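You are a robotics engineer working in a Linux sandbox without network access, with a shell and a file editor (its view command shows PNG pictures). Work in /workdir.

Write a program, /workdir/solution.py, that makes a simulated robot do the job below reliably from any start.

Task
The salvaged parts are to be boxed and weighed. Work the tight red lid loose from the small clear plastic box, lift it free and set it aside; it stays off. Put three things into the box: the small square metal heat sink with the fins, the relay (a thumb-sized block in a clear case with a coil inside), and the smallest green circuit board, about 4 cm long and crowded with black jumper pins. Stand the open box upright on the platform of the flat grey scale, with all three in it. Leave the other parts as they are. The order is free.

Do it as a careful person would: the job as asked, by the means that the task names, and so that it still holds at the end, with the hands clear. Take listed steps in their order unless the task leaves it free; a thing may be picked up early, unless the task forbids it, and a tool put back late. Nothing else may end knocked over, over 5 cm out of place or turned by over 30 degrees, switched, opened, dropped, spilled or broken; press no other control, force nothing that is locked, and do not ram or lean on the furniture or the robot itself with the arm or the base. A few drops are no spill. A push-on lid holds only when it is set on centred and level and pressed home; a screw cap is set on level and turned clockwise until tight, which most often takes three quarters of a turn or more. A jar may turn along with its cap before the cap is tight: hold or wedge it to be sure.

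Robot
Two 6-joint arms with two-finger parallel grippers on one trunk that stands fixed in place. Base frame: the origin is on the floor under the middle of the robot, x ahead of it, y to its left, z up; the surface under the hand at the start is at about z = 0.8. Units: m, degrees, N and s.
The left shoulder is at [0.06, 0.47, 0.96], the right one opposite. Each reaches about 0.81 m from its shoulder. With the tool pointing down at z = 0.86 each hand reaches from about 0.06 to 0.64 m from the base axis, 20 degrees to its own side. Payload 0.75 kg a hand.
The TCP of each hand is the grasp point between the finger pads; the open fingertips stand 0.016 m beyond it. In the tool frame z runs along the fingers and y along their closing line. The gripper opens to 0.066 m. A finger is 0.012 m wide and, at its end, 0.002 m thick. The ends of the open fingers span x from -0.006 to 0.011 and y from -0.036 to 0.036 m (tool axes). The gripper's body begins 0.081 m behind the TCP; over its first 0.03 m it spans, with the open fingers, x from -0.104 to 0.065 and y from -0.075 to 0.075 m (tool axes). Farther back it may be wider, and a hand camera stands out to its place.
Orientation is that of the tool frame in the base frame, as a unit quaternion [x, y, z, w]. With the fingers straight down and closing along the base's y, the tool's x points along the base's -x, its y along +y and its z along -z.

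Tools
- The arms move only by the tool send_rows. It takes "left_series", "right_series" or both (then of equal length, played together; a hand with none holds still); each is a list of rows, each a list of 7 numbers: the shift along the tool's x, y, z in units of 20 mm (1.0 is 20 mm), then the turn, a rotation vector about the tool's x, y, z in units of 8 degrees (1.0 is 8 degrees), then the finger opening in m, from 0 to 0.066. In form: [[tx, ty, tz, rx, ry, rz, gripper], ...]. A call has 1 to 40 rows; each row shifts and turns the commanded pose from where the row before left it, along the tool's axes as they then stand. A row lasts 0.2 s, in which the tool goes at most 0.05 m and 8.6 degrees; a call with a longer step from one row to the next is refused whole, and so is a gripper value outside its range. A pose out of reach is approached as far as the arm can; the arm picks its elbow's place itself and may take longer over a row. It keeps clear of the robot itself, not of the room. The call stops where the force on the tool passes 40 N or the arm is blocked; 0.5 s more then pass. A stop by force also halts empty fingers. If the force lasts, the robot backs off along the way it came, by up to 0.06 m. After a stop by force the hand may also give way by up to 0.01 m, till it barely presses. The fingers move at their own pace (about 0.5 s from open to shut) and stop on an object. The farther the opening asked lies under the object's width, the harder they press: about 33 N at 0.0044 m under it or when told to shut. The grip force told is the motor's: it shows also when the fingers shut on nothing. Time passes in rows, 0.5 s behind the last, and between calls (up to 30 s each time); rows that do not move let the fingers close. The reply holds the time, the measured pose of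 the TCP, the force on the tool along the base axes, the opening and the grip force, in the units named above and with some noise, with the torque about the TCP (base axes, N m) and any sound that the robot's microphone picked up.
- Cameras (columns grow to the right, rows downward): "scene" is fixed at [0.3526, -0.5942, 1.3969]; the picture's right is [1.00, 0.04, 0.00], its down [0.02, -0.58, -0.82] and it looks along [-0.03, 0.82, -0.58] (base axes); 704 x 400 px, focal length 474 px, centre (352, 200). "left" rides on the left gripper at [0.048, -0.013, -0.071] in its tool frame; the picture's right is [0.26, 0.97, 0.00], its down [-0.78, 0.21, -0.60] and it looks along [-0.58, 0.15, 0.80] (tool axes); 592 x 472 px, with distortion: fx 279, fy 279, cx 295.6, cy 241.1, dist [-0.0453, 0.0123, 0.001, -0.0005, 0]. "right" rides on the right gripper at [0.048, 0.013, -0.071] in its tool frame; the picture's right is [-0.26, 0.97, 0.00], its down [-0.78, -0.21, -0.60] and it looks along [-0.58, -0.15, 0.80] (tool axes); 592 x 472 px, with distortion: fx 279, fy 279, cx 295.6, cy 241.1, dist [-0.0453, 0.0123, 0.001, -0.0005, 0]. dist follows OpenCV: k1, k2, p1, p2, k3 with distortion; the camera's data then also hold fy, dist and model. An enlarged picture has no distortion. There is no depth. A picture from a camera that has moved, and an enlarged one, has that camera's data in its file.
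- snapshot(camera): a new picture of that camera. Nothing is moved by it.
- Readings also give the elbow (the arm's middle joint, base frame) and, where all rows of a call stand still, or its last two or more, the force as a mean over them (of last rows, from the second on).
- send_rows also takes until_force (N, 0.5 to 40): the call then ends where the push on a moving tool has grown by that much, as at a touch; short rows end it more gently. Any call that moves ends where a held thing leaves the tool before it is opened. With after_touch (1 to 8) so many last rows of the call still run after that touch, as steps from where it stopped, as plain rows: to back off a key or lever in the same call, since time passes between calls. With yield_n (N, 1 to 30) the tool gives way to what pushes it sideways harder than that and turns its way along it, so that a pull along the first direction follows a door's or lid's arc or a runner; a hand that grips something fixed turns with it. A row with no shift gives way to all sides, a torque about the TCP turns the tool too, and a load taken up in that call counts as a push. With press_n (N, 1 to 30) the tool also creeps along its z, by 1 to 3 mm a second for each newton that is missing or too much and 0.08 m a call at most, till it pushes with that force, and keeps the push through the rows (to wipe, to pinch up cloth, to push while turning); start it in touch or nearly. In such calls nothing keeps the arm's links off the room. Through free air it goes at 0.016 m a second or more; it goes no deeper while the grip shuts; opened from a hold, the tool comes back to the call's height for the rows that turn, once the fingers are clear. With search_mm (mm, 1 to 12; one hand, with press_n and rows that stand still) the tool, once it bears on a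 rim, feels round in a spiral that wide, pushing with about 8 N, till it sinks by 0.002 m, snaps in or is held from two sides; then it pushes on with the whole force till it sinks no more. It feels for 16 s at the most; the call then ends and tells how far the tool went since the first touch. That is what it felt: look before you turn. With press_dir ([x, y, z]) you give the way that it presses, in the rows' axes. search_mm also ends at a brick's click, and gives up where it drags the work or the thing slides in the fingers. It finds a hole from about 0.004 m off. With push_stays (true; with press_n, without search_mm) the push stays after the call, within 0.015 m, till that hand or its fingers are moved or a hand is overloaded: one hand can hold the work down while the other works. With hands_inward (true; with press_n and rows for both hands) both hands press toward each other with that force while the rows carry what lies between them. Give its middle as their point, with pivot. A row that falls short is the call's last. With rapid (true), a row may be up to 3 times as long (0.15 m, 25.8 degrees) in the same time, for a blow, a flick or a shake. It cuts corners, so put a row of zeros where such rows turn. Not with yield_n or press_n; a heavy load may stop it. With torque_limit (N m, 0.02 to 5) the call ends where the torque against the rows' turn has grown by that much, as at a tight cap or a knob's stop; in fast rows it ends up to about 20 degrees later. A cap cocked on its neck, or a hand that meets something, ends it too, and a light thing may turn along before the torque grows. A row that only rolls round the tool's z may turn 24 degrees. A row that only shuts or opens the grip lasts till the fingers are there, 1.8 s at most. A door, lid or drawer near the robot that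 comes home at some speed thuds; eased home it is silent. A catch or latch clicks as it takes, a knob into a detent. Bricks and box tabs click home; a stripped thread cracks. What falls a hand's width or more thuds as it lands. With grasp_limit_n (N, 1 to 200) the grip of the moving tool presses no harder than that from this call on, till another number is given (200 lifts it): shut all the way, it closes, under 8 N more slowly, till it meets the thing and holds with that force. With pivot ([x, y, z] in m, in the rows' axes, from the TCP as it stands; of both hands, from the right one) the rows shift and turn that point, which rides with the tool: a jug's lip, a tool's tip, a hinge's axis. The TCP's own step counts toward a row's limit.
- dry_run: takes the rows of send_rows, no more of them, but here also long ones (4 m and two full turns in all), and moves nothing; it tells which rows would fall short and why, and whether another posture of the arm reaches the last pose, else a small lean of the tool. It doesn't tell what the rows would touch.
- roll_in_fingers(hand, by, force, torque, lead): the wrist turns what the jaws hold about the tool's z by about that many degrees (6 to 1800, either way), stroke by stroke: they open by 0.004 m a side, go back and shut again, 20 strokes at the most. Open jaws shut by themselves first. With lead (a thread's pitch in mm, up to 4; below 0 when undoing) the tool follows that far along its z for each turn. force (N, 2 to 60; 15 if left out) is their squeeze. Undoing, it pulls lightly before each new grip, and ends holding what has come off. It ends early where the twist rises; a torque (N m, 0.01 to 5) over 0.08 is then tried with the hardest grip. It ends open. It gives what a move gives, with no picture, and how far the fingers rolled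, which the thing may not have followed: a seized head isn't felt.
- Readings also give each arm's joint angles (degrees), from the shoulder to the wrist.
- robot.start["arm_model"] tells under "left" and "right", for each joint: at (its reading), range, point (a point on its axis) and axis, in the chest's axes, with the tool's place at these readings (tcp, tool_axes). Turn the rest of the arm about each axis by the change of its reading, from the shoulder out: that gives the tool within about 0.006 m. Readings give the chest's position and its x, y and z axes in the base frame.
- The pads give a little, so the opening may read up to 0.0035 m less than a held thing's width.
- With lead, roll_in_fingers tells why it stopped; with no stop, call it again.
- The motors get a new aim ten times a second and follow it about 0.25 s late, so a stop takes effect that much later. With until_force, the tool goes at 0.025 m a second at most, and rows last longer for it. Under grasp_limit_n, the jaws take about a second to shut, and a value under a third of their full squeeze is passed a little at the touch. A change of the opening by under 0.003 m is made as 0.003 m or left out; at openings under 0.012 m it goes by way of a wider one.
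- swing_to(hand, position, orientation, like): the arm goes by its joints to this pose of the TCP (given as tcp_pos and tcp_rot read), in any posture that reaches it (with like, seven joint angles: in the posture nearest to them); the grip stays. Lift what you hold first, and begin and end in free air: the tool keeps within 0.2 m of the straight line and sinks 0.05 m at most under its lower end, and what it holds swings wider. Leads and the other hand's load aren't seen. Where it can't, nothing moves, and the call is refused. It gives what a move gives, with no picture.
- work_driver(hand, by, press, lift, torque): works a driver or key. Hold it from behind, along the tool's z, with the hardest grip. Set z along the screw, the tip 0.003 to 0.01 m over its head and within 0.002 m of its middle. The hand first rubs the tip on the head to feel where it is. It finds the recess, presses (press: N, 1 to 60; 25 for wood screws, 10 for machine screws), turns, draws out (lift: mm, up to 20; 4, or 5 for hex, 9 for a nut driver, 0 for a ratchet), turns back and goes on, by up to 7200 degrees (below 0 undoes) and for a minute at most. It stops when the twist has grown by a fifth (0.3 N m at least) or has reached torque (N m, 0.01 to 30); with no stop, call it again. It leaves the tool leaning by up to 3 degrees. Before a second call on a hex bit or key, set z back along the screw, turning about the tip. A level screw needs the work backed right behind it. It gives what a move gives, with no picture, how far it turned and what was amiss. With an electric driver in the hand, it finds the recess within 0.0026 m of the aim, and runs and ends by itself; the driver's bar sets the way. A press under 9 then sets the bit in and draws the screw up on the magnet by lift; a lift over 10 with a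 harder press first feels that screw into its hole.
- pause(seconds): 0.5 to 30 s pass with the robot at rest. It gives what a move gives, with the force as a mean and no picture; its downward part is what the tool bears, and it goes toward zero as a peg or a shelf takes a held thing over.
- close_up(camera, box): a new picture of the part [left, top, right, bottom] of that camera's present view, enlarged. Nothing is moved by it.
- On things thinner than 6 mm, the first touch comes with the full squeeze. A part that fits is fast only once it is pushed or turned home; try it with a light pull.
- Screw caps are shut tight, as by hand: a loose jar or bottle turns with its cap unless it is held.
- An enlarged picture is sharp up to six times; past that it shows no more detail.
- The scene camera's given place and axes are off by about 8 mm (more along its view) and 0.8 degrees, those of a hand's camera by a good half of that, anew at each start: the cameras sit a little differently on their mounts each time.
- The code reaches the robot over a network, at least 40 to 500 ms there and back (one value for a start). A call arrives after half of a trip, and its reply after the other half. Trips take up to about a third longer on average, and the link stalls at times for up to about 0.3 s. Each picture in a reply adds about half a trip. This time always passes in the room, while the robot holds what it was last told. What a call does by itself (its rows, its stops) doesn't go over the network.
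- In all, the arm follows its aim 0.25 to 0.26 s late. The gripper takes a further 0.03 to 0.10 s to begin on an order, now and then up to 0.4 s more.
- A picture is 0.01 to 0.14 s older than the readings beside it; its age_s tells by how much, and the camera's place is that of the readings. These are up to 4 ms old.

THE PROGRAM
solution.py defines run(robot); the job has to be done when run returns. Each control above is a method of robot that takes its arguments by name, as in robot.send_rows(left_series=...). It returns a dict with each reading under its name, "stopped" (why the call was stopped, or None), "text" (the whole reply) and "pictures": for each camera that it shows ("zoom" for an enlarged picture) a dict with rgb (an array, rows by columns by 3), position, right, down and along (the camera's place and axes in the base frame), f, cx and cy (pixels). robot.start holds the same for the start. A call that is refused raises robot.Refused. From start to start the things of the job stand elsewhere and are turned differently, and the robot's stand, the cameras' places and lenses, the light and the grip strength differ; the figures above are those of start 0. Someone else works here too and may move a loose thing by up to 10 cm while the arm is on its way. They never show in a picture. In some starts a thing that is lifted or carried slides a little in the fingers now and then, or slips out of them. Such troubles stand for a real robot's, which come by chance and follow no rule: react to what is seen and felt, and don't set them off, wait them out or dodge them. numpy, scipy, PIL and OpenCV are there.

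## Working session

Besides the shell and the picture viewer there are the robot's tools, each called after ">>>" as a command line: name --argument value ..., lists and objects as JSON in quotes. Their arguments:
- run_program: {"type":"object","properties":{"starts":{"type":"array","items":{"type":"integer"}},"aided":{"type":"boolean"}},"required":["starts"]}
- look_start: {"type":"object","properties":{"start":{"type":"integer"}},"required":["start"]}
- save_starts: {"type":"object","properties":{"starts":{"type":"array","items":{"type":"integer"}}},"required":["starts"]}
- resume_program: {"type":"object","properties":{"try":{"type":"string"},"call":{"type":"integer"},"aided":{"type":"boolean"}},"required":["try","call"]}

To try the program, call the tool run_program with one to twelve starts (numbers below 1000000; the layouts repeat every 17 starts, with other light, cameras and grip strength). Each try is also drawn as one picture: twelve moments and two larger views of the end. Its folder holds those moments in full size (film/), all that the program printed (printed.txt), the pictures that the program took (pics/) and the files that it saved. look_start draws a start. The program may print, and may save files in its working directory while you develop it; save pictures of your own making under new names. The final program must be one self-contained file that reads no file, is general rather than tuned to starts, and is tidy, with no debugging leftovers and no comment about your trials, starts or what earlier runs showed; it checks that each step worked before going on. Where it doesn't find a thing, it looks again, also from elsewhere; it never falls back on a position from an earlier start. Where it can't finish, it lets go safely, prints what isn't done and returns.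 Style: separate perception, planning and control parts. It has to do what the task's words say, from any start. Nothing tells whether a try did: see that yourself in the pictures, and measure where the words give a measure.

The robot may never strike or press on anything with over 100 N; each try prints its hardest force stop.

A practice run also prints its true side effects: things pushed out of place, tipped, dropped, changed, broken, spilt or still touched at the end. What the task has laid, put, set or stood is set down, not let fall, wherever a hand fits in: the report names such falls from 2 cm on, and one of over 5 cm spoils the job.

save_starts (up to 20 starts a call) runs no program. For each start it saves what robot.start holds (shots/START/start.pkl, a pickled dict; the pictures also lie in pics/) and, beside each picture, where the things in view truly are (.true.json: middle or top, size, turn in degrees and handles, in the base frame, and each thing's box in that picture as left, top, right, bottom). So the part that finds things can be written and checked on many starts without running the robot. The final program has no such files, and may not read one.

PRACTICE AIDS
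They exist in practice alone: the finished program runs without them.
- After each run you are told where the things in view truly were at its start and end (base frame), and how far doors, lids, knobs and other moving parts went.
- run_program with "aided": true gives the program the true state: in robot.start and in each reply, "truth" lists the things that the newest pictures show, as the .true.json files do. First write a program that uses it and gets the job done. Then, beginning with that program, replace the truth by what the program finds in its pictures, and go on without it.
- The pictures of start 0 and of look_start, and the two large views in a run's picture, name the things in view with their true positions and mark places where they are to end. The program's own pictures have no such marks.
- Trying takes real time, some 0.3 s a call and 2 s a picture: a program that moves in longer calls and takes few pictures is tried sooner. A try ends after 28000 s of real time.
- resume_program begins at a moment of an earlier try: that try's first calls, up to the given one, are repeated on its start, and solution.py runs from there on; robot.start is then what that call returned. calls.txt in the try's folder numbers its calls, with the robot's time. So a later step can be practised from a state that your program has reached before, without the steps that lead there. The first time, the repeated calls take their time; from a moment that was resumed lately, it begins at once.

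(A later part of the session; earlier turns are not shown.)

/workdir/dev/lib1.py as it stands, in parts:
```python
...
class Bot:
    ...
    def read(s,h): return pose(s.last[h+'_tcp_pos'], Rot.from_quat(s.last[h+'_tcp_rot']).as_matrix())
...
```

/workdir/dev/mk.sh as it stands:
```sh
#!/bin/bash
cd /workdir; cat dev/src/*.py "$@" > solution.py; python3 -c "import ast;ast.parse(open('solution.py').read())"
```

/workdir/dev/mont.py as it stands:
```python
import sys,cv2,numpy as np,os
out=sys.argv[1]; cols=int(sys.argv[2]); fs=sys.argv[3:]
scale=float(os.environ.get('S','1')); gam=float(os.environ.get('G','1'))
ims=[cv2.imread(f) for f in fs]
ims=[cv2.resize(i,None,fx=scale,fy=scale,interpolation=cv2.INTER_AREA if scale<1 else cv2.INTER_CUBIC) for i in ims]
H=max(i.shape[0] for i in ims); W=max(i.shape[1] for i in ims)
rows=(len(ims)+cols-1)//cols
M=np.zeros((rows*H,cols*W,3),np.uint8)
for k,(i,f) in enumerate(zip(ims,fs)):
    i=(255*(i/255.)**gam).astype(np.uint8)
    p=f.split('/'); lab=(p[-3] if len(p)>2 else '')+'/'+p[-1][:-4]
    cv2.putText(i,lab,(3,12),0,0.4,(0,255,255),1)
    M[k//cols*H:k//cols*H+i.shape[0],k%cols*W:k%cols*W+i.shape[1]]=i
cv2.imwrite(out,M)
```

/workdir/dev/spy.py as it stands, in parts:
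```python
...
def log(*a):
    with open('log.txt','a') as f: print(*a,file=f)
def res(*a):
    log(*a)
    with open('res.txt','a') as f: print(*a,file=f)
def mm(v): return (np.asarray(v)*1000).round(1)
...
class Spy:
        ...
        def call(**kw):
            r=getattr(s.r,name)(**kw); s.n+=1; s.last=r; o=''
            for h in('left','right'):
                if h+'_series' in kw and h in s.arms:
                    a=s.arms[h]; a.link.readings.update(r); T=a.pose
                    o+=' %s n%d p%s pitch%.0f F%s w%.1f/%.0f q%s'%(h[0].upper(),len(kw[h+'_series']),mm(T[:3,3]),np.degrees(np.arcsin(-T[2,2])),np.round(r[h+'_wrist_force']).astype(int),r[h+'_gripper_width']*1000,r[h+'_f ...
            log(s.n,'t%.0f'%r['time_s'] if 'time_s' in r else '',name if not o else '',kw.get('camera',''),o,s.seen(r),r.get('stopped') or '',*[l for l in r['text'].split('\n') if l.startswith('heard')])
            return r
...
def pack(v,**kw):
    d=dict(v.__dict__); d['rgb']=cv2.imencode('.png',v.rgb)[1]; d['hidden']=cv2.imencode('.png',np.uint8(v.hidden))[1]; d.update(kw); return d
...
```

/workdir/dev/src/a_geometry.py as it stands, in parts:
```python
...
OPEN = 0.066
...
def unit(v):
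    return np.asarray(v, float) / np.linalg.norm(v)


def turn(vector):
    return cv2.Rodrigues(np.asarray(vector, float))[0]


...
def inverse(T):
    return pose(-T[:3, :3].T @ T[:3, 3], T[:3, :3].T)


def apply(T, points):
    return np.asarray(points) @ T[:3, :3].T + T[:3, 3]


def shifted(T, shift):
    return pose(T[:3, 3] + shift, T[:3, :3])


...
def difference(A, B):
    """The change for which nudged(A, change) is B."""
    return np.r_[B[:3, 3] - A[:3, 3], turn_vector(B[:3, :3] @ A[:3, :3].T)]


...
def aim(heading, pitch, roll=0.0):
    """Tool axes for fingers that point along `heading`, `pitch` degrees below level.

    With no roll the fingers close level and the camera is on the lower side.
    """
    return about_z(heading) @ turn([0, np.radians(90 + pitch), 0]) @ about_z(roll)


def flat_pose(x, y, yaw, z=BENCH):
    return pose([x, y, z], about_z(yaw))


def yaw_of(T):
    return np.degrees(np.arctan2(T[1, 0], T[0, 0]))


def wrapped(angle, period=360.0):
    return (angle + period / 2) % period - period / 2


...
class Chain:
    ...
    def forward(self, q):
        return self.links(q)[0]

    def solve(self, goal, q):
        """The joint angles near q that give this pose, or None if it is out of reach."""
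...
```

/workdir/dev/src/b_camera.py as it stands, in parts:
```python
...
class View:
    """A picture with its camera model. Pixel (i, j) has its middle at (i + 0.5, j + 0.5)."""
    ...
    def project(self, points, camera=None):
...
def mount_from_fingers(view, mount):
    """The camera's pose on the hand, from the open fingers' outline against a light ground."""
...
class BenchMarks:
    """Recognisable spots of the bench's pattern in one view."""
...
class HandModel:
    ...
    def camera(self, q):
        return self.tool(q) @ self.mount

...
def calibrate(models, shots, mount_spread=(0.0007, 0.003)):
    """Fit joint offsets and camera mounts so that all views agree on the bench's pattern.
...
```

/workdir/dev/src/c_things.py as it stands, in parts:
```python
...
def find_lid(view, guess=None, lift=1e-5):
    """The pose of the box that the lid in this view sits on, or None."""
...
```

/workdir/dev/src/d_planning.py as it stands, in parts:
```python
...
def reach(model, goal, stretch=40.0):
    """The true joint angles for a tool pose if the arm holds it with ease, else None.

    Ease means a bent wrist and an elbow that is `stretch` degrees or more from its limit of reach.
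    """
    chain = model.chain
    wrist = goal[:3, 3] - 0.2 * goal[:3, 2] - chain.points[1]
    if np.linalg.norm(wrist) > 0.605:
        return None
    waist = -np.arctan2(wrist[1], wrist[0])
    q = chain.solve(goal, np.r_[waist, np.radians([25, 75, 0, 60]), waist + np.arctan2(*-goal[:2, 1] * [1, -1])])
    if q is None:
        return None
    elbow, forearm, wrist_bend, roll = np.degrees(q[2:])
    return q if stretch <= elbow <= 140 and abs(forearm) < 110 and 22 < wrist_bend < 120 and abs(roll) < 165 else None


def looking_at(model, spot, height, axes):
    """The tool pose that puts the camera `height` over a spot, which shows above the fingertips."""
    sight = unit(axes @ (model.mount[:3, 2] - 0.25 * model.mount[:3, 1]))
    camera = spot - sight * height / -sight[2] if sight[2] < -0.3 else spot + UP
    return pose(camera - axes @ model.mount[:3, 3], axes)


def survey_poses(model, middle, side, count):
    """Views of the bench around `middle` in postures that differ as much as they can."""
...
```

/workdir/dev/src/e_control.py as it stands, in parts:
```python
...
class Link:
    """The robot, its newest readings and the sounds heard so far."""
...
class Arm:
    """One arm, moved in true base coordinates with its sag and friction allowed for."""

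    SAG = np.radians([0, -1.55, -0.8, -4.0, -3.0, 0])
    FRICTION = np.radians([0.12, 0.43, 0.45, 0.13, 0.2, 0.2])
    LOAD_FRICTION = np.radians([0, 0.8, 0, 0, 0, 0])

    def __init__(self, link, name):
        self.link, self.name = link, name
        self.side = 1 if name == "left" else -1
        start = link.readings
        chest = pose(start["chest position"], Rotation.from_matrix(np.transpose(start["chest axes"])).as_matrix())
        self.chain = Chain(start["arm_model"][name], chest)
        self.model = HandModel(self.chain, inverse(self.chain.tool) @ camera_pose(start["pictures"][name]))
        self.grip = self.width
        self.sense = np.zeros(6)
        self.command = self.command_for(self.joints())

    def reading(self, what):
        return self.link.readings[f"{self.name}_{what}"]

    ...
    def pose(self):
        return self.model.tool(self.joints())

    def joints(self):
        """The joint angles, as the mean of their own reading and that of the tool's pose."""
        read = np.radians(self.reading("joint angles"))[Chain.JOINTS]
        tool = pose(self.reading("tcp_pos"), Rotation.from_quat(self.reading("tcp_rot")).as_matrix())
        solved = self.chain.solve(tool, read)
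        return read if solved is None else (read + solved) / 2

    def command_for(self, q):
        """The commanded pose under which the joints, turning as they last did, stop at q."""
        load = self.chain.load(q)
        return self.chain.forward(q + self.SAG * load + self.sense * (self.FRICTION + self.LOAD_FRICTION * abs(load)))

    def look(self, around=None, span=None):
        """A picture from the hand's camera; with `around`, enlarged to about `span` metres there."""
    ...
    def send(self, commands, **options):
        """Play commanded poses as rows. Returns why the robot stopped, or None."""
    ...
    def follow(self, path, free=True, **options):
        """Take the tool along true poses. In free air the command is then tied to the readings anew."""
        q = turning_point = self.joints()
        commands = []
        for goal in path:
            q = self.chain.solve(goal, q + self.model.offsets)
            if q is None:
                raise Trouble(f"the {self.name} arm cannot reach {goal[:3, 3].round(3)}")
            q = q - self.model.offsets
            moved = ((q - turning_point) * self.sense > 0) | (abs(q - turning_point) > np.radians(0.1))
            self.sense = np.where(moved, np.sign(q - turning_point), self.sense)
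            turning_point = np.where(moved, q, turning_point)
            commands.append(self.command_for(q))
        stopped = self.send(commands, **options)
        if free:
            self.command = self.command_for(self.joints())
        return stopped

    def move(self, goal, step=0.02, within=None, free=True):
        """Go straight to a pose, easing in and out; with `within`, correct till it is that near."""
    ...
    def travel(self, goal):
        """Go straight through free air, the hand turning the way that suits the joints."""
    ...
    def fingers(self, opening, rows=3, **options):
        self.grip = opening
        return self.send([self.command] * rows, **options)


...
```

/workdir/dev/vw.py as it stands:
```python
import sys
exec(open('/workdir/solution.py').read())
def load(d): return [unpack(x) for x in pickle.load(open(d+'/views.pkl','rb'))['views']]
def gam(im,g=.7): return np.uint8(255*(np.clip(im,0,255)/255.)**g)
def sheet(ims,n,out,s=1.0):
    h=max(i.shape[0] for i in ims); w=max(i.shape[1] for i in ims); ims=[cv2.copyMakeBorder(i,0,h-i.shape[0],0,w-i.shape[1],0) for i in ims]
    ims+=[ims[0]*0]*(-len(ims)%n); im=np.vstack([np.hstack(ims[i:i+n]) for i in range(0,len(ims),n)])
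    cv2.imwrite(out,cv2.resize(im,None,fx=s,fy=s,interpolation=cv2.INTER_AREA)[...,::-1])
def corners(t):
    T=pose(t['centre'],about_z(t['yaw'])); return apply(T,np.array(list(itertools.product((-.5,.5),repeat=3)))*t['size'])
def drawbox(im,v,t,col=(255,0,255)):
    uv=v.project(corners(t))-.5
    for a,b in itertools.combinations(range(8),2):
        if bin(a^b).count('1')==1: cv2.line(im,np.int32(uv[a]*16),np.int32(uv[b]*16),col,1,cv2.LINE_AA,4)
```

```bash
cd /workdir; cat > dev/rig.py <<'EOF'
def setup(robot,keep=None):
    spy=Spy(robot); link=Link(spy); arms=[Arm(link,n) for n in('left','right')]; c=np.array(spy.T['lid']['centre']); shots=[]; views=[]
    for a in arms:
        a.travel(pose([0.45,a.side*0.37,1.39],aim(-a.side*14,0)))
        v=a.look(); a.model.mount=mount_from_fingers(v,a.model.mount); a.travel(pose([0.33,a.side*0.40,1.08],aim(0,90)))
    for k,a in enumerate(arms):
        for T in survey_poses(a.model,c,a.side,8):
            a.travel(T); v=a.look(); shots.append((k,a.joints(),BenchMarks(v,c+[0,a.side*.05,0]))); views.append((a,a.joints(),v))
        a.travel(pose([0.33,a.side*0.40,1.08],aim(0,90)))
    ok=calibrate([a.model for a in arms],shots); L=[]
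    for a,q,v in views:
        v.pose=a.model.camera(q); f=find_lid(v)
        if f is not None: L.append(np.r_[f[:2,3]-c[:2],yaw_of(f)])
        if keep is not None: keep.append(pack(v,h=a.name,kind='survey',T=dict(spy.T)))
    spy.off=np.median(L,0); res('cal',ok,'off',mm(spy.off[:2]),spy.off[2]); link.call('snapshot',camera='scene')
    return spy,link,arms
class Pop(Exception): pass
class Rig:
    def __init__(s,robot):
        s.spy,s.link,(s.l,s.r)=setup(robot); s.T=s.spy.T; s.upd(); s.home=s.L.copy(); s.out={'left':True,'right':True}
    def box(s,name='parts box'):
        t=s.T[name]; return flat_pose(*(t['centre'][:2]+s.spy.off[:2]),wrapped(t['yaw']+90,180))
    def upd(s): s.L=s.box()
    def at(s,x,y,z,h,p,roll=0): return s.L@pose(np.array([x,y,z])/1000,aim(h,p,roll))
    def popped(s): t=' '.join(s.link.sounds); return t.rfind('pop')>t.rfind('snap')
    def state(s):
        o=''
        for a in(s.l,s.r):
            t=inverse(s.box())@a.pose
            if np.linalg.norm(t[:3,3])<.12: o+='%s%s p%.0f w%.0f/%.0f F%s '%(a.name[0].upper(),(t[:3,3]*1000).round().astype(int),np.degrees(-np.arcsin(t[2,2])),a.width*1000,a.reading('finger_force'),np.round(a.reading('wrist_force')).astype(int))
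        a,l=s.T['parts box'],s.T['lid']; d=inverse(s.L)@s.box()
        return o+'b%s/t%d/y%d l%d/t%d'%((np.r_[d[:2,3],a['centre'][2]-.826]*1000).round().astype(int),a['tilt'],yaw_of(d),round(l['centre'][2]*1000)-851,l['tilt'])
    def check(s,tag=''):
        s.tag=tag; log('    STATE',tag,s.state())
        if 'pop' in ' '.join(s.link.sounds) or s.spy.last['stopped']: raise Pop()
    def ready(s,a,goal,back=0.04):
        d=unit(goal[:3,2]*[1,1,0]); pre=shifted(goal,-d*back)
        a.travel(shifted(pre,[0,0,0.875-pre[2,3]]) if a.pose[2,3]<.9 else shifted(pre,[0,0,0.92-pre[2,3]])); a.move(pre,within=0.002)
    def leave(s,a):
        T=a.pose
        if T[2,3]>.86: return
        d=unit(T[:3,2]*[1,1,0]); a.move(shifted(T,-d*0.042+[0,0,.003]),step=0.012); a.move(shifted(a.pose,[0,0,0.885-a.pose[2,3]]))
    def reset(s):
        l,r=s.l,s.r
        if l.pose[2,3]<.86: l.fingers(OPEN)
        s.leave(r); s.leave(l); s.upd()
        if s.popped():
            l.grip=0; l.travel(s.at(0,0,125,-50,75)); l.move(s.at(0,0,84,-50,75))
            for k in range(5):
                l.move(s.at(0,0,68-5*k,-50,75),step=0.005,free=False)
                if not s.popped() or s.spy.last['stopped']: break
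            l.grip=OPEN; l.move(s.at(0,0,125,-50,75)); l.travel(s.at(0,100,125,-90,45))
            if s.popped(): res('no relatch',s.state()); return False
        s.upd(); e=difference(s.L,s.home)
        if s.T['lid']['tilt']>3: res('tipped'); return False
        if np.linalg.norm(e[:2])>0.015 or abs(e[5])>.12:
            r.grip=OPEN; G=s.at(0,-70,44,90,40); s.ready(r,G); r.move(G,step=0.012); r.fingers(0); r.move(shifted(G,[0,0,.006]),free=False)
            s.L=s.home; r.move(s.at(0,-70,50,90,40),step=.012); r.move(s.at(0,-70,44,90,40),free=False); r.fingers(OPEN); s.leave(r)
        return True
    def tilt(s,a,deg,tip=(0,0,0.016)):
        C=a.command; Rn=C[:3,:3]@turn([0,np.radians(deg),0]); a.send([pose(apply(C,tip)-Rn@tip,Rn)])
    def trial(s,fn,*par):
        log('=== TRIAL',fn.__name__,par); s.link.sounds.clear(); s.upd()
        try: fn(s,*par); s.tag='end'
        except Pop: pass
        except Trouble as e: res('trouble',e)
        res('POP' if 'pop' in ' '.join(s.link.sounds) else '---',fn.__name__,*par,'@',s.tag,s.state(),'STOP' if s.spy.last['stopped'] else '')
        return s.reset()
EOF
cat > dev/e19.py <<'EOF'
def lever(s,d,p,z,yA):
    l=s.l; a=np.radians(d); sg=np.sign(d)
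    bk=np.array([-np.sin(a),np.cos(a),0]); cl=np.array([np.cos(a),np.sin(a),0])*sg
    w=(35+59.5-yA)/(np.cos(a)+abs(np.sin(a))); pr=np.radians(p)
    G=s.at(*(np.array([-35*sg,yA,z])+cl*w/2+bk*(16*np.cos(pr)+6*np.sin(pr))),-90+d,p)
    l.grip=OPEN; s.ready(l,G); l.move(G,step=0.01,free=False); s.check('at'); res('       at',s.state())
    l.fingers(0,4); res('       shut',s.state()); s.check('shut')
    for i in range(6): s.tilt(l,4); s.check(i)
def vee(s,x,y,z,p,d,push,g):
    l,r=s.l,s.r; G=s.at(x,y,z,-90+d,p); B=s.at(0,-59,21,90,43)
    r.grip=0.036; s.ready(r,B); r.move(B,step=0.01,free=False)
    l.grip=OPEN; s.ready(l,G); l.move(G,step=0.01,free=False); s.check('at'); res('       at',s.state())
    r.send([shifted(r.command,s.L[:3,1]*push/1000)]); s.check('push')
    l.fingers(g/1000,4); s.check('shut')
def run(robot):
    s=Rig(robot); l=s.l
    for T in(s.at(0,120,120,-70,50),s.at(0,120,70,-70,50),s.at(0,120,120,-70,50)):
        l.travel(T); q0=l.joints(); o=[]
        for t in(.5,.5,2,10): s.link.call('pause',seconds=t); o.append(np.degrees((l.joints()-q0)*l.sense).round(2).tolist())
        res('creep',*o)
    for par in[(22.5,35,19,20),(22.5,39,20,17),(-22.5,35,19,20),(-22.5,39,20,17)]:
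        if not s.trial(lever,*par): return
    for par in[(0,43,22,35,0,6,48),(-6,43,22,35,0,6,48),(-7,44,22,35,13,6,48),(0,43,22,40,0,6,48),(-7,44,22,40,13,6,48)]:
        if not s.trial(vee,*par): return
EOF
dev/mk.sh dev/spy.py dev/rig.py dev/e19.py
```

```text
(no output)
```

>>> run_program --starts '[13]' --aided true

```text
start 13: the program crashed; ended at 177 s after 69 calls; force stops 0; side effects: none; picture: runs/028_start13/film.png
truly, at the start (base frame, m): parts box middle [0.42, 0.08, 0.826], turned -90.0 degrees; heat sink middle [0.421, 0.323, 0.807], turned 51.0 degrees; jumper board middle [0.56, 0.223, 0.811], turned 60.0 degrees; clear relay middle [0.598, 0.092, 0.812], turned -83.0 degrees; parts scale pan top [0.398, -0.15, 0.818], turned -90.0 degrees; lid middle [0.42, 0.08, 0.851], turned -90.0 degrees; parts scale middle [0.38, -0.15, 0.809], turned -90.0 degrees; chip tester power switch middle [0.567, 0.494, 0.845], slid to 0.0 (shut 0.0, open 0.012); parts scale tare button middle [0.294, -0.205, 0.819], slid to -0.0 (shut 0.0, open 0.002); chip tester middle [0.595, 0.52, 0.828], turned -90.0 degrees; tin signal modulator middle [0.578, -0.043, 0.813], turned -98.0 degrees; 20-pin memory chip marked 006 middle [0.554, 0.05, 0.805], turned -102.0 degrees; red wire middle [0.581, -0.067, 0.803]; 20-pin memory chip marked 005 middle [0.564, 0.049, 0.805], turned -112.0 degrees; printer port bracket middle [0.627, 0.178, 0.813], turned -82.0 degrees; orange wire middle [0.589, -0.066, 0.805]
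truly, at the end (base frame, m): parts box middle [0.426, 0.054, 0.826], turned -84.0 degrees; heat sink middle [0.421, 0.323, 0.807], turned 51.0 degrees; jumper board middle [0.56, 0.223, 0.811], turned 60.0 degrees; clear relay middle [0.598, 0.092, 0.812], turned -83.0 degrees; parts scale pan top [0.398, -0.15, 0.818], turned -90.0 degrees; lid middle [0.426, 0.054, 0.851], turned -84.0 degrees; edge connector adapter middle [0.55, 0.101, 0.804], turned -95.0 degrees; 20-pin memory chip marked 006 middle [0.554, 0.05, 0.805], turned -102.0 degrees; 20-pin memory chip marked 005 middle [0.564, 0.049, 0.805], turned -112.0 degrees; 16-pin memory chip middle [0.578, 0.046, 0.805], turned -98.0 degrees; printer port bracket middle [0.627, 0.178, 0.813], turned -82.0 degrees; slot cover middle [0.597, 0.022, 0.805], turned -59.0 degrees; nylon plug middle [0.618, 0.045, 0.808], turned -66.0 degrees; ribbon cable middle [0.669, 0.164, 0.818], its own corners [[0.634, 0.199, 0.807], [0.64, 0.166, 0.806], [0.742, 0.112, 0.804], [0.754, 0.144, 0.805]], 73% lying open; small zip bag middle [0.617, 0.002, 0.803], turned -89.0 degrees; tin signal modulator middle [0.578, -0.043, 0.813], turned -98.0 degrees
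truly, parts that move: chip tester power switch slides from 0 (shut) to 12 (open) mm: 0 at the start, 0 to 0 on the way, 0 at the end; parts scale tare button slides from 0 (shut) to 2 (open) mm: -0 at the start, -0 to -0 on the way, -0 at the end; cell contact slider slides from 0 (shut) to 7 (open) mm: 0 at the start, 0 to 0 on the way, 0 at the end; cell tester load key slides from 0 (shut) to 2 (open) mm: -0 at the start, -0 to -0 on the way, -0 at the end; test socket lid turns from 0 (shut) to 105 (open) degrees: -0 at the start, -0 to -0 on the way, -0 at the end
Traceback (most recent call last):
  File "solution.py", line 812, in run
    if not s.trial(lever,*par): return
           ~~~~~~~^^^^^^^^^^^^
  File "solution.py", line 790, in trial
    return s.reset()
           ~~~~~~~^^
  File "solution.py", line 779, in reset
    r.grip=OPEN; G=s.at(0,-70,44,90,40); s.ready(r,G); r.move(G,step=0.012); r.fingers(0); r.move(shifted(G,[0,0,.006]),free=False)
                                         ~~~~~~~^^^^^
  File "solution.py", line 760, in ready
    a.travel(shifted(pre,[0,0,0.875-pre[2,3]]) if a.pose[2,3]<.9 else shifted(pre,[0,0,0.92-pre[2,3]])); a.move(pre,within=0.002)
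    ~~~~~~~~^^^^^^^^^^^^^^^^^^^^^^^^^^^^^^^^^^^^^^^^^^^^^^^^^^^^^^^^^^^^^^^^^^^^^^^^^^^^^^^^^^^^^^^^^^^
  File "solution.py", line 654, in travel
    raise Trouble(f"the {self.name} arm cannot reach {goal[:3, 3].round(3)}")
<run_path>.Trouble: the right arm cannot reach [ 0.436 -0.053  0.92 ]
```

```bash
cd /workdir; cat runs/028_start13/res.txt
```

```text
cal [np.int64(8), np.int64(8)] off [-1.9  2.2] 0.11644465049792528
creep [0.11, -0.0, 0.1, -0.11, 0.02, -0.06] [0.09, 0.02, 0.18, 0.02, 0.05, 0.05] [0.11, 0.09, 0.29, -0.02, 0.11, 0.0] [0.17, 0.23, 0.6, -0.02, 0.13, 0.06]
creep [0.01, 0.11, 0.1, 0.23, 0.13, 0.12] [-0.01, 0.14, 0.16, 0.16, 0.09, 0.13] [-0.0, 0.21, 0.18, 0.11, 0.11, 0.05] [0.01, 0.34, 0.23, -0.06, 0.08, 0.08]
creep [0.07, 0.05, 0.17, 0.19, 0.23, 0.05] [0.03, 0.05, 0.26, 0.07, 0.29, -0.08] [0.07, 0.17, 0.33, 0.09, 0.2, -0.04] [0.07, 0.39, 0.56, 0.16, 0.34, -0.05]
       at L[-14  47  20] p35 w66/0 F[-11   8   5] b[0 0 0]/t0/y0 l0/t0
       shut L[-11  68  18] p35 w0/25 F[-9  8  4] b[  4 -20   0]/t0/y6 l0/t0
--- lever 22.5 35 19 20 @ end L[-11  74  18] p60 w0/24 F[-10   9   2] b[  6 -26   0]/t0/y6 l0/t0 
```

```bash
cd /workdir; python3 - <<'EOF'
p='dev/src/d_planning.py'; s=open(p).read()
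a=s.index('    waist = -np'); b=s.index('def looking_at')
s=s[:a]+'''    waist = np.arctan2(wrist[1], wrist[0]) * chain.axes[0][2]
    q = np.r_[waist, np.radians([25, 75, 0, 60, 0])]
    for joint in (3, 5):
        trials = [np.r_[q[:joint], angle, q[joint + 1:]] for angle in np.radians([0, -70, 70, -140, 140])]
        column = 2 if joint == 3 else 1
        q = max(trials, key=lambda trial: chain.forward(trial)[:3, column] @ goal[:3, column])
    q = chain.solve(goal, q)
    if q is None:
        return None
    elbow, forearm, wrist_bend, roll = np.degrees(q[2:])
    return q if stretch <= elbow <= 145 and abs(forearm) < 120 and 20 < wrist_bend < 120 and abs(roll) < 165 else None


'''+s[b:]
open(p,'w').write(s)
p='dev/src/e_control.py'; s=open(p).read()
s=s.replace('''    LOAD_FRICTION = np.radians([0, 0.8, 0, 0, 0, 0])
''','''    LOAD_FRICTION = np.radians([0, 0.8, 0, 0, 0, 0])
    CREEP = np.radians([0.06, 0.14, 0.17, 0.13, 0.16, 0.16])
''')
s=s.replace('''            q = q - self.model.offsets
''','''            q = q - self.model.offsets
''').replace('''            commands.append(self.command_for(q))
''','''            commands.append(self.command_for(q - self.sense * self.CREEP * (len(path) < 3)))
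''')
open(p,'w').write(s)
EOF
dev/mk.sh dev/spy.py dev/rig.py dev/e19.py; cat > dev/arms.py <<'EOF'
exec(open('/workdir/dev/vw.py').read())
class R_: start=pickle.load(open('/workdir/shots/0/start.pkl','rb'))
link=Link(R_); l,r=Arm(link,'left'),Arm(link,'right')
def Q(a,p,h,pt,ro=0,st=25):
    q=reach(a.model,pose(p,aim(h,pt,ro)),st); return None if q is None else np.degrees(q).round().astype(int).tolist()
EOF
python3 - <<'EOF'
exec(open('dev/arms.py').read())
print(Q(r,[0.436,-0.053,0.92],96,40),Q(r,[0.42,-0.119,0.92],90,40),Q(r,[0.42,-0.08,0.82],90,43),Q(r,[0.47,0.07,0.82],90,43))
print(Q(l,[0.47,0.17,0.82],-90,35),Q(l,[0.47,0.22,0.92],-90,35),Q(l,[0.42,0.02,0.82],-90,35))
for p in([.598,-.008],[.598,.042],[.598,.092],[.598,.142],[.648,.092],[.648,.142]):
    for a in(l,r):
        print(p,a.name[0],[(h,max([pt for pt in range(25,91,3) if Q(a,[*p,.816],h,pt,st=35)],default=None)) for h in((7,-8,-23,-68,-83) if a is l else(7,22,37,82,97))])
EOF
```

```text
[34, 31, 86, 59, 52, -96] [29, 21, 103, 64, 48, -104] [34, 36, 99, 73, 39, -113] [44, 59, 51, 49, 44, -75]
[18, 38, 100, 76, 53, -128] [12, 24, 102, 65, 62, -116] [39, 42, 92, 85, 40, -119]
[0.598, -0.008] l [(7, None), (-8, 34), (-23, 46), (-68, 43), (-83, None)]
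[0.598, -0.008] r [(7, 40), (22, 49), (37, 52), (82, None), (97, None)]
[0.598, 0.042] l [(7, 40), (-8, 55), (-23, 58), (-68, 55), (-83, 43)]
[0.598, 0.042] r [(7, None), (22, 31), (37, 40), (82, None), (97, None)]
[0.598, 0.092] l [(7, 61), (-8, 67), (-23, 70), (-68, 64), (-83, 58)]
[0.598, 0.092] r [(7, None), (22, None), (37, None), (82, None), (97, None)]
[0.598, 0.142] l [(7, 73), (-8, 76), (-23, 76), (-68, 73), (-83, 70)]
[0.598, 0.142] r [(7, None), (22, None), (37, None), (82, None), (97, None)]
[0.648, 0.092] l [(7, 40), (-8, 52), (-23, 55), (-68, 46), (-83, None)]
[0.648, 0.092] r [(7, None), (22, None), (37, None), (82, None), (97, None)]
[0.648, 0.142] l [(7, 58), (-8, 61), (-23, 64), (-68, 55), (-83, 34)]
[0.648, 0.142] r [(7, None), (22, None), (37, None), (82, None), (97, None)]
```

```bash
cd /workdir; python3 - <<'EOF'
s=open('dev/e19.py').read()
s=s[:s.index('def run')]+'''def run(robot):
    s=Rig(robot)
    for par in[(0,43,22,35,0,6,48),(-6,43,22,35,0,6,48),(-7,44,22,35,13,6,48),(0,43,22,40,0,6,48),(-7,44,22,40,13,6,48),(0,43,22,35,0,6,0),(-7,44,22,35,13,6,0),(-4,44,22,35,7,6,0)]:
        if not s.trial(vee,*par): return
'''
open('dev/e19.py','w').write(s)
EOF
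dev/mk.sh dev/spy.py dev/rig.py dev/e19.py
```

```text
(no output)
```

>>> run_program --starts '[13]' --aided true

```text
start 13: the program crashed; ended at 453 s after 211 calls; force stops 0; side effects: none; picture: runs/029_start13/film.png
truly, at the start (base frame, m): parts box middle [0.42, 0.08, 0.826], turned -90.0 degrees; heat sink middle [0.421, 0.323, 0.807], turned 51.0 degrees; jumper board middle [0.56, 0.223, 0.811], turned 60.0 degrees; clear relay middle [0.598, 0.092, 0.812], turned -83.0 degrees; parts scale pan top [0.398, -0.15, 0.818], turned -90.0 degrees; lid middle [0.42, 0.08, 0.851], turned -90.0 degrees; parts scale middle [0.38, -0.15, 0.809], turned -90.0 degrees; chip tester power switch middle [0.567, 0.494, 0.845], slid to 0.0 (shut 0.0, open 0.012); parts scale tare button middle [0.294, -0.205, 0.819], slid to -0.0 (shut 0.0, open 0.002); chip tester middle [0.595, 0.52, 0.828], turned -90.0 degrees; tin signal modulator middle [0.578, -0.043, 0.813], turned -98.0 degrees; 20-pin memory chip marked 006 middle [0.554, 0.05, 0.805], turned -102.0 degrees; red wire middle [0.581, -0.067, 0.803]; 20-pin memory chip marked 005 middle [0.564, 0.049, 0.805], turned -112.0 degrees; printer port bracket middle [0.627, 0.178, 0.813], turned -82.0 degrees; orange wire middle [0.589, -0.066, 0.805]
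truly, at the end (base frame, m): parts box middle [0.44, 0.063, 0.826], turned -114.0 degrees; heat sink middle [0.421, 0.323, 0.807], turned 51.0 degrees; jumper board middle [0.56, 0.223, 0.811], turned 60.0 degrees; clear relay middle [0.598, 0.092, 0.812], turned -83.0 degrees; lid middle [0.44, 0.063, 0.851], turned -114.0 degrees; edge connector adapter middle [0.55, 0.101, 0.804], turned -95.0 degrees; parts scale middle [0.38, -0.15, 0.809], turned -90.0 degrees; 20-pin memory chip marked 006 middle [0.554, 0.05, 0.805], turned -102.0 degrees; tin signal modulator middle [0.578, -0.043, 0.813], turned -98.0 degrees; 20-pin memory chip marked 005 middle [0.564, 0.049, 0.805], turned -112.0 degrees; red wire middle [0.581, -0.067, 0.803]; printer port bracket middle [0.627, 0.178, 0.813], turned -82.0 degrees; 16-pin memory chip middle [0.578, 0.046, 0.805], turned -98.0 degrees; orange wire middle [0.589, -0.066, 0.805]; blue wire middle [0.59, -0.081, 0.804]; slot cover middle [0.597, 0.022, 0.805], turned -59.0 degrees
truly, parts that move: chip tester power switch slides from 0 (shut) to 12 (open) mm: 0 at the start, 0 to 0 on the way, 0 at the end; parts scale tare button slides from 0 (shut) to 2 (open) mm: -0 at the start, -0 to -0 on the way, -0 at the end; cell contact slider slides from 0 (shut) to 7 (open) mm: 0 at the start, 0 to 0 on the way, 0 at the end; cell tester load key slides from 0 (shut) to 2 (open) mm: -0 at the start, -0 to -0 on the way, -0 at the end; test socket lid turns from 0 (shut) to 105 (open) degrees: -0 at the start, -0 to -0 on the way, -0 at the end
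Traceback (most recent call last):
  File "solution.py", line 814, in run
    if not s.trial(vee,*par): return
           ~~~~~~~^^^^^^^^^^
  File "solution.py", line 796, in trial
    return s.reset()
           ~~~~~~~^^
  File "solution.py", line 785, in reset
    r.grip=OPEN; G=s.at(0,-70,44,90,40); s.ready(r,G); r.move(G,step=0.012); r.fingers(0); r.move(shifted(G,[0,0,.006]),free=False)
                                         ~~~~~~~^^^^^
  File "solution.py", line 766, in ready
    a.travel(shifted(pre,[0,0,0.875-pre[2,3]]) if a.pose[2,3]<.9 else shifted(pre,[0,0,0.92-pre[2,3]])); a.move(pre,within=0.002)
    ~~~~~~~~^^^^^^^^^^^^^^^^^^^^^^^^^^^^^^^^^^^^^^^^^^^^^^^^^^^^^^^^^^^^^^^^^^^^^^^^^^^^^^^^^^^^^^^^^^^
  File "solution.py", line 660, in travel
    raise Trouble(f"the {self.name} arm cannot reach {goal[:3, 3].round(3)}")
<run_path>.Trouble: the right arm cannot reach [ 0.394 -0.036  0.875]
```

```bash
cd /workdir; cat runs/029_start13/res.txt
```

```text
cal [np.int64(8), np.int64(8)] off [-1.6  1.3] 0.11808960862762063
POP vee 0 43 22 35 0 6 48 @ at L[ 0 46 20] p35 w66/0 F[-14  12   8] R[  0 -61  21] p43 w36/0 F[-6 -8  3] b[3 2 2]/t1/y0 l15/t12 
POP vee -6 43 22 35 0 6 48 @ at L[-4 47 20] p35 w66/0 F[-10  11   6] R[  4 -60  20] p43 w36/0 F[-6 -9  5] b[1 1 1]/t1/y-1 l17/t14 
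       at L[-11  51  19] p36 w66/0 F[-11  17   7] R[  2 -68  23] p43 w36/0 F[ -7 -12   5] b[9 5 1]/t0/y-2 l1/t0
POP vee -7 44 22 35 13 6 48 @ shut L[-11  51  19] p36 w52/22 F[-4 10  5] R[  2 -57  20] p43 w36/1 F[-11 -15   6] b[ 6 -1  4]/t1/y-2 l31/t26 
POP vee 0 43 22 40 0 6 48 @ at L[ 0 43 22] p40 w66/1 F[-14  14   7] R[  2 -63  22] p43 w36/0 F[-4 -7  4] b[4 4 1]/t1/y-1 l13/t10 
       at L[-13  52  20] p41 w66/0 F[-11  19   7] R[  1 -67  20] p43 w36/0 F[ -6 -13   6] b[11  4  0]/t0/y-3 l1/t0
--- vee -7 44 22 40 13 6 48 @ end L[-10  54  19] p41 w49/3 F[-6 18  4] R[  1 -63  18] p44 w36/1 F[-13 -22   6] b[11  3  2]/t3/y-3 l2/t3 
POP vee 0 43 22 35 0 6 0 @ at L[ 0 45 21] p35 w66/0 F[-12  12   8] R[  0 -62  19] p43 w36/0 F[-11 -14   6] b[3 1 1]/t1/y0 l10/t9 
       at L[-12  53  24] p35 w66/1 F[-13  23  11] R[  0 -66  20] p43 w36/0 F[ -6 -13   5] b[14  3  1]/t1/y-3 l1/t1
POP vee -7 44 22 35 13 6 0 @ shut L[-14  52  20] p35 w50/32 F[-4 14  5] R[  5 -58  17] p43 w36/0 F[ -8 -16   5] b[9 0 4]/t3/y-7 l13/t7 
       at L[-9 54 19] p36 w66/1 F[-11  18   8] R[  1 -66  20] p43 w36/0 F[ -5 -12   5] b[10  1  1]/t1/y-2 l1/t1
POP vee -4 44 22 35 7 6 0 @ shut L[-24  53  18] p36 w0/24 F[-8  9  5] R[ -1 -55  18] p44 w36/1 F[ -8 -17   4] b[15 -6 14]/t5/y-6 l19/t10 
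```

```bash
cd /workdir; python3 - <<'EOF'
s=open('dev/rig.py').read()
s=s.replace("r.grip=OPEN; G=s.at(0,-70,44,90,40); s.ready(r,G)","pt=40 if yaw_of(s.L)>-10 else 55; r.grip=OPEN; G=s.at(0,-70,44,90,pt); s.ready(r,G)").replace("r.move(s.at(0,-70,50,90,40),step=.012); r.move(s.at(0,-70,44,90,40),free=False)","r.move(s.at(0,-70,50,90,pt),step=.012); r.move(s.at(0,-70,44,90,pt),free=False)")
s=s.replace("        return s.reset()","        if getattr(s,'pic',0):\n            s.pic-=1; v=View(s.spy.start['pictures']['scene']); u,w=v.project(s.L[:3,3]+[0,0,.03])[0]; s.link.call('close_up',camera='scene',box=[int(u-70),int(w-40),int(u+70),int(w+40)])\n        return s.reset()")
open('dev/rig.py','w').write(s)
EOF
cat > dev/e20.py <<'EOF'
def vee(s,x,z,p,ry,rz,rp,rw):
    l,r=s.l,s.r; G=s.at(x,53,z,-90,p); B=s.at(0,ry,rz,90,rp)
    l.grip=OPEN; s.ready(l,G,0.03); l.move(G,step=0.01,within=0.0015)
    r.grip=rw/1000; s.ready(r,B); r.move(B,step=0.01,free=False); s.check('r')
    for k in range(1,7):
        l.move(s.at(x,53-5*k,z,-90,p),step=0.005,free=False); s.check(53-5*k)
        if k==3: res('       ',s.state())
def run(robot):
    s=Rig(robot); s.pic=2; b=[0,22,38,-60,21,43,36]
    for i,v in[(0,0),(0,2),(0,-2),(0,4),(1,25),(2,45),(3,-64),(4,24),(5,50),(6,44),(6,24),(2,33)]:
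        par=list(b); par[i]=v
        if not s.trial(vee,*par): return
EOF
dev/mk.sh dev/spy.py dev/rig.py dev/e20.py
```

```text
(no output)
```

>>> run_program --starts '[9]' --aided true

```text
start 9: the program crashed; ended at 0 s after 1 calls; force stops 0; side effects: none; picture: runs/030_start9/film.png
truly, at the start (base frame, m): parts box middle [0.42, 0.13, 0.826], turned -90.0 degrees; heat sink middle [0.343, 0.358, 0.807], turned -147.0 degrees; jumper board middle [0.552, 0.216, 0.811], turned 103.0 degrees; clear relay middle [0.598, 0.142, 0.812], turned -83.0 degrees; parts scale pan top [0.398, -0.1, 0.818], turned -90.0 degrees; parts scale tare button middle [0.294, -0.155, 0.819], slid to -0.0 (shut 0.0, open 0.002); parts scale middle [0.38, -0.1, 0.809], turned -90.0 degrees; lid middle [0.42, 0.13, 0.851], turned -90.0 degrees; tin signal modulator middle [0.578, 0.007, 0.813], turned -98.0 degrees; 20-pin memory chip marked 006 middle [0.554, 0.101, 0.805], turned -102.0 degrees; red wire middle [0.581, -0.017, 0.803]; orange wire middle [0.589, -0.016, 0.805]; 20-pin memory chip marked 005 middle [0.564, 0.1, 0.805], turned -112.0 degrees; blue wire middle [0.59, -0.031, 0.804]; edge connector adapter middle [0.55, 0.152, 0.804], turned -95.0 degrees; black wire middle [0.601, -0.022, 0.807]
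truly, at the end (base frame, m): parts box middle [0.42, 0.13, 0.826], turned -90.0 degrees; heat sink middle [0.343, 0.358, 0.807], turned -147.0 degrees; jumper board middle [0.552, 0.216, 0.811], turned 103.0 degrees; clear relay middle [0.598, 0.142, 0.812], turned -83.0 degrees; parts scale pan top [0.398, -0.1, 0.818], turned -90.0 degrees; parts scale tare button middle [0.294, -0.155, 0.819], slid to -0.0 (shut 0.0, open 0.002); parts scale middle [0.38, -0.1, 0.809], turned -90.0 degrees; lid middle [0.42, 0.13, 0.851], turned -90.0 degrees; tin signal modulator middle [0.578, 0.007, 0.813], turned -98.0 degrees; 20-pin memory chip marked 006 middle [0.554, 0.101, 0.805], turned -102.0 degrees; red wire middle [0.581, -0.017, 0.803]; orange wire middle [0.589, -0.016, 0.805]; 20-pin memory chip marked 005 middle [0.564, 0.1, 0.805], turned -112.0 degrees; blue wire middle [0.59, -0.031, 0.804]; edge connector adapter middle [0.55, 0.152, 0.804], turned -95.0 degrees; black wire middle [0.601, -0.022, 0.807]
truly, parts that move: parts scale tare button slides from 0 (shut) to 2 (open) mm: -0 at the start, -0 to -0 on the way, -0 at the end
Traceback (most recent call last):
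  File "solution.py", line 807, in run
    s=Rig(robot); s.pic=2; b=[0,22,38,-60,21,43,36]
  File "solution.py", line 748, in __init__
    s.spy,s.link,(s.l,s.r)=setup(robot); s.T=s.spy.T; s.upd(); s.home=s.L.copy(); s.out={'left':True,'right':True}
                           ~~~~~^^^^^^^
  File "solution.py", line 732, in setup
    a.travel(pose([0.45,a.side*0.37,1.39],aim(-a.side*14,0)))
    ~~~~~~~~^^^^^^^^^^^^^^^^^^^^^^^^^^^^^^^^^^^^^^^^^^^^^^^^^
  File "solution.py", line 666, in travel
    if not self.follow(path):
           ~~~~~~~~~~~^^^^^^
  File "solution.py", line 719, in _arm_follow
    q0=s.joints(); s0=s.sense.copy(); r=_follow(s,path,free,**kw); q=s.joints(); g=s.chain.solve(path[-1],q+s.model.offsets)
                                        ~~~~~~~^^^^^^^^^^^^^^^^^^
  File "solution.py", line 640, in follow
    stopped = self.send(commands, **options)
  File "solution.py", line 621, in send
    stopped = self.link.call("send_rows", **{self.name + "_series": np.array(rows).tolist()}, **options)["stopped"]
              ~~~~~~~~~~~~~~^^^^^^^^^^^^^^^^^^^^^^^^^^^^^^^^^^^^^^^^^^^^^^^^^^^^^^^^^^^^^^^^^^^^^^^^^^^^
  File "solution.py", line 543, in call
    reply = getattr(self.robot, tool)(**arguments)
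  File "solution.py", line 704, in call
    r=getattr(s.r,name)(**kw); s.n+=1; s.last=r; o=''
Refused: 0.0661 is not a number from 0 to 0.066
```

```bash
cd /workdir; cat runs/030_start9/res.txt; ls runs/030_start9/pics | grep zoom; python3 dev/mont.py dev/a.png 2 runs/030_start9/pics/*zoom.png
```

```text
cat: runs/030_start9/res.txt: No such file or directory
[ WARN:0@0.007] global loadsave.cpp:275 findDecoder imread_('runs/030_start9/pics/*zoom.png'): can't open/read file: check file path/integrity
Traceback (most recent call last):
  File "/workdir/dev/mont.py", line 5, in <module>
    ims=[cv2.resize(i,None,fx=scale,fy=scale,interpolation=cv2.INTER_AREA if scale<1 else cv2.INTER_CUBIC) for i in ims]
         ~~~~~~~~~~^^^^^^^^^^^^^^^^^^^^^^^^^^^^^^^^^^^^^^^^^^^^^^^^^^^^^^^^^^^^^^^^^^^^^^^^^^^^^^^^^^^^^^^
cv2.error: OpenCV(4.12.0) /io/opencv/modules/imgproc/src/resize.cpp:4208: error: (-215:Assertion failed) !ssize.empty() in function 'resize'
```

View /workdir/dev/a.png

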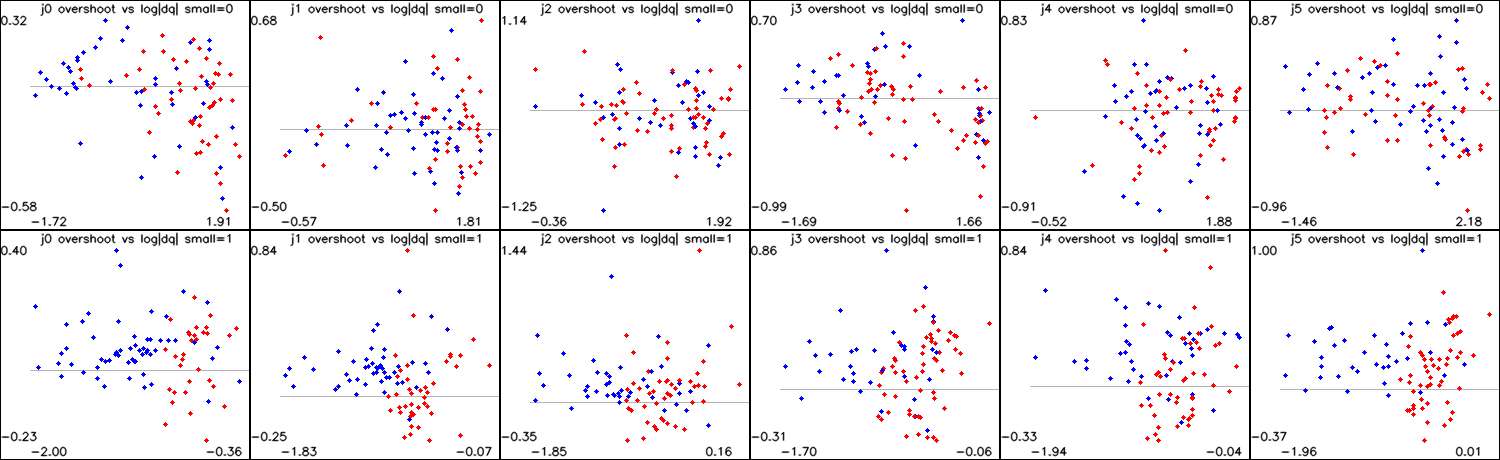

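```bash
cd /workdir; sed -i 's/        self.grip = self.width$/        self.grip = OPEN/' dev/src/e_control.py; dev/mk.sh dev/spy.py dev/rig.py dev/e20.py
```

```text
(no output)
```

>>> run_program --starts '[9]' --aided true

```text
start 9: the program ran to its end; ended at 600 s after 331 calls; force stops 0; side effects: none; picture: runs/031_start9/film.png
truly, at the start (base frame, m): parts box middle [0.42, 0.13, 0.826], turned -90.0 degrees; heat sink middle [0.343, 0.358, 0.807], turned -147.0 degrees; jumper board middle [0.552, 0.216, 0.811], turned 103.0 degrees; clear relay middle [0.598, 0.142, 0.812], turned -83.0 degrees; parts scale pan top [0.398, -0.1, 0.818], turned -90.0 degrees; parts scale tare button middle [0.294, -0.155, 0.819], slid to -0.0 (shut 0.0, open 0.002); parts scale middle [0.38, -0.1, 0.809], turned -90.0 degrees; lid middle [0.42, 0.13, 0.851], turned -90.0 degrees; tin signal modulator middle [0.578, 0.007, 0.813], turned -98.0 degrees; 20-pin memory chip marked 006 middle [0.554, 0.101, 0.805], turned -102.0 degrees; red wire middle [0.581, -0.017, 0.803]; orange wire middle [0.589, -0.016, 0.805]; 20-pin memory chip marked 005 middle [0.564, 0.1, 0.805], turned -112.0 degrees; blue wire middle [0.59, -0.031, 0.804]; edge connector adapter middle [0.55, 0.152, 0.804], turned -95.0 degrees; black wire middle [0.601, -0.022, 0.807]
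truly, at the end (base frame, m): parts box middle [0.422, 0.128, 0.826], turned -92.0 degrees; heat sink middle [0.343, 0.358, 0.807], turned -147.0 degrees; jumper board middle [0.552, 0.216, 0.811], turned 103.0 degrees; clear relay middle [0.598, 0.142, 0.812], turned -83.0 degrees; parts scale pan top [0.398, -0.1, 0.818], turned -90.0 degrees; lid middle [0.422, 0.128, 0.851], turned -92.0 degrees; parts scale middle [0.38, -0.1, 0.809], turned -90.0 degrees; 20-pin memory chip marked 006 middle [0.554, 0.101, 0.805], turned -102.0 degrees; tin signal modulator middle [0.578, 0.007, 0.813], turned -98.0 degrees; 20-pin memory chip marked 005 middle [0.564, 0.1, 0.805], turned -112.0 degrees; red wire middle [0.581, -0.017, 0.803]; 16-pin memory chip middle [0.578, 0.096, 0.805], turned -98.0 degrees; orange wire middle [0.589, -0.016, 0.805]; edge connector adapter middle [0.55, 0.152, 0.804], turned -95.0 degrees; blue wire middle [0.59, -0.031, 0.804]; black wire middle [0.601, -0.022, 0.807]
truly, parts that move: parts scale tare button slides from 0 (shut) to 2 (open) mm: -0 at the start, -0 to -0 on the way, -0 at the end; test socket lid turns from 0 (shut) to 105 (open) degrees: -0 at the start, -0 to -0 on the way, -0 at the end; cell contact slider slides from 0 (shut) to 7 (open) mm: 0 at the start, 0 to 0 on the way, 0 at the end; chip tester power switch slides from 0 (shut) to 12 (open) mm: 0 at the start, 0 to 0 on the way, 0 at the end; cell tester load key slides from 0 (shut) to 2 (open) mm: -0 at the start, -0 to -0 on the way, -0 at the end
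```

```bash
cd /workdir; cat runs/031_start9/res.txt; python3 dev/mont.py dev/a.png 2 runs/031_start9/pics/*zoom.png
```

```text
cal [np.int64(8), np.int64(7)] off [1.9 4.2] 0.15992251043810057
POP vee 0 22 38 -60 21 43 36 @ 48 L[ 0 45 23] p38 w66/0 F[-9  7  7] R[  2 -64  21] p43 w36/0 F[-15 -17   4] b[1 4 1]/t1/y-1 l9/t6 
POP vee 2 22 38 -60 21 43 36 @ 43 L[ 1 44 21] p38 w66/1 F[-12   9   8] R[  0 -64  20] p43 w36/1 F[-14 -17   5] b[2 2 1]/t1/y0 l9/t7 
POP vee -2 22 38 -60 21 43 36 @ r L[-1 47 22] p38 w66/0 F[-7  4  5] R[  3 -66  21] p43 w36/0 F[-16 -18   6] b[0 5 0]/t0/y-1 l2/t1 
POP vee 4 22 38 -60 21 43 36 @ 43 L[ 1 44 21] p39 w66/1 F[12  1 -8] R[  2 -64  20] p43 w36/1 F[-13 -16   4] b[3 2 1]/t1/y0 l9/t6 
POP vee 0 25 38 -60 21 43 36 @ 43 L[-1 45 26] p38 w66/0 F[-11  10   7] R[  3 -63  19] p43 w36/0 F[-14 -17   4] b[2 3 1]/t1/y-1 l13/t10 
POP vee 0 22 45 -60 21 43 36 @ 43 L[ 1 43 21] p45 w66/1 F[-12  10   7] R[  0 -64  20] p43 w36/0 F[-13 -17   5] b[1 3 1]/t1/y0 l8/t6 
POP vee 0 22 38 -64 21 43 36 @ 38 L[ 1 45 23] p38 w66/0 F[-13  10   7] R[  0 -63  20] p43 w36/0 F[-12 -14   4] b[ 2 -4  2]/t1/y0 l11/t8 
POP vee 0 22 38 -60 24 43 36 @ 43 L[ 1 44 23] p38 w66/1 F[-12  12   6] R[  0 -65  21] p43 w36/0 F[-17 -19   6] b[1 3 1]/t0/y0 l10/t9 
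POP vee 0 22 38 -60 21 50 36 @ 43 L[-1 44 22] p38 w66/0 F[-3  6 -7] R[  5 -64  22] p50 w36/1 F[-16 -18   4] b[1 3 2]/t1/y-2 l16/t12 
POP vee 0 22 38 -60 21 43 44 @ 38 L[-3 41 25] p38 w66/0 F[-5  7  5] R[  9 -59  19] p43 w44/1 F[-11 -12   4] b[3 0 1]/t0/y-10 l8/t6 
POP vee 0 22 38 -60 21 43 24 @ 38 L[-1 41 21] p38 w66/0 F[-11  12   8] R[  7 -67  19] p43 w24/0 F[-12 -16   5] b[2 5 1]/t1/y-5 l2/t1 
POP vee 0 22 33 -60 21 43 36 @ 43 L[ 0 45 21] p33 w66/1 F[-13  10   6] R[  0 -63  22] p43 w36/0 F[-14 -16   5] b[1 2 2]/t2/y-1 l14/t10 
```

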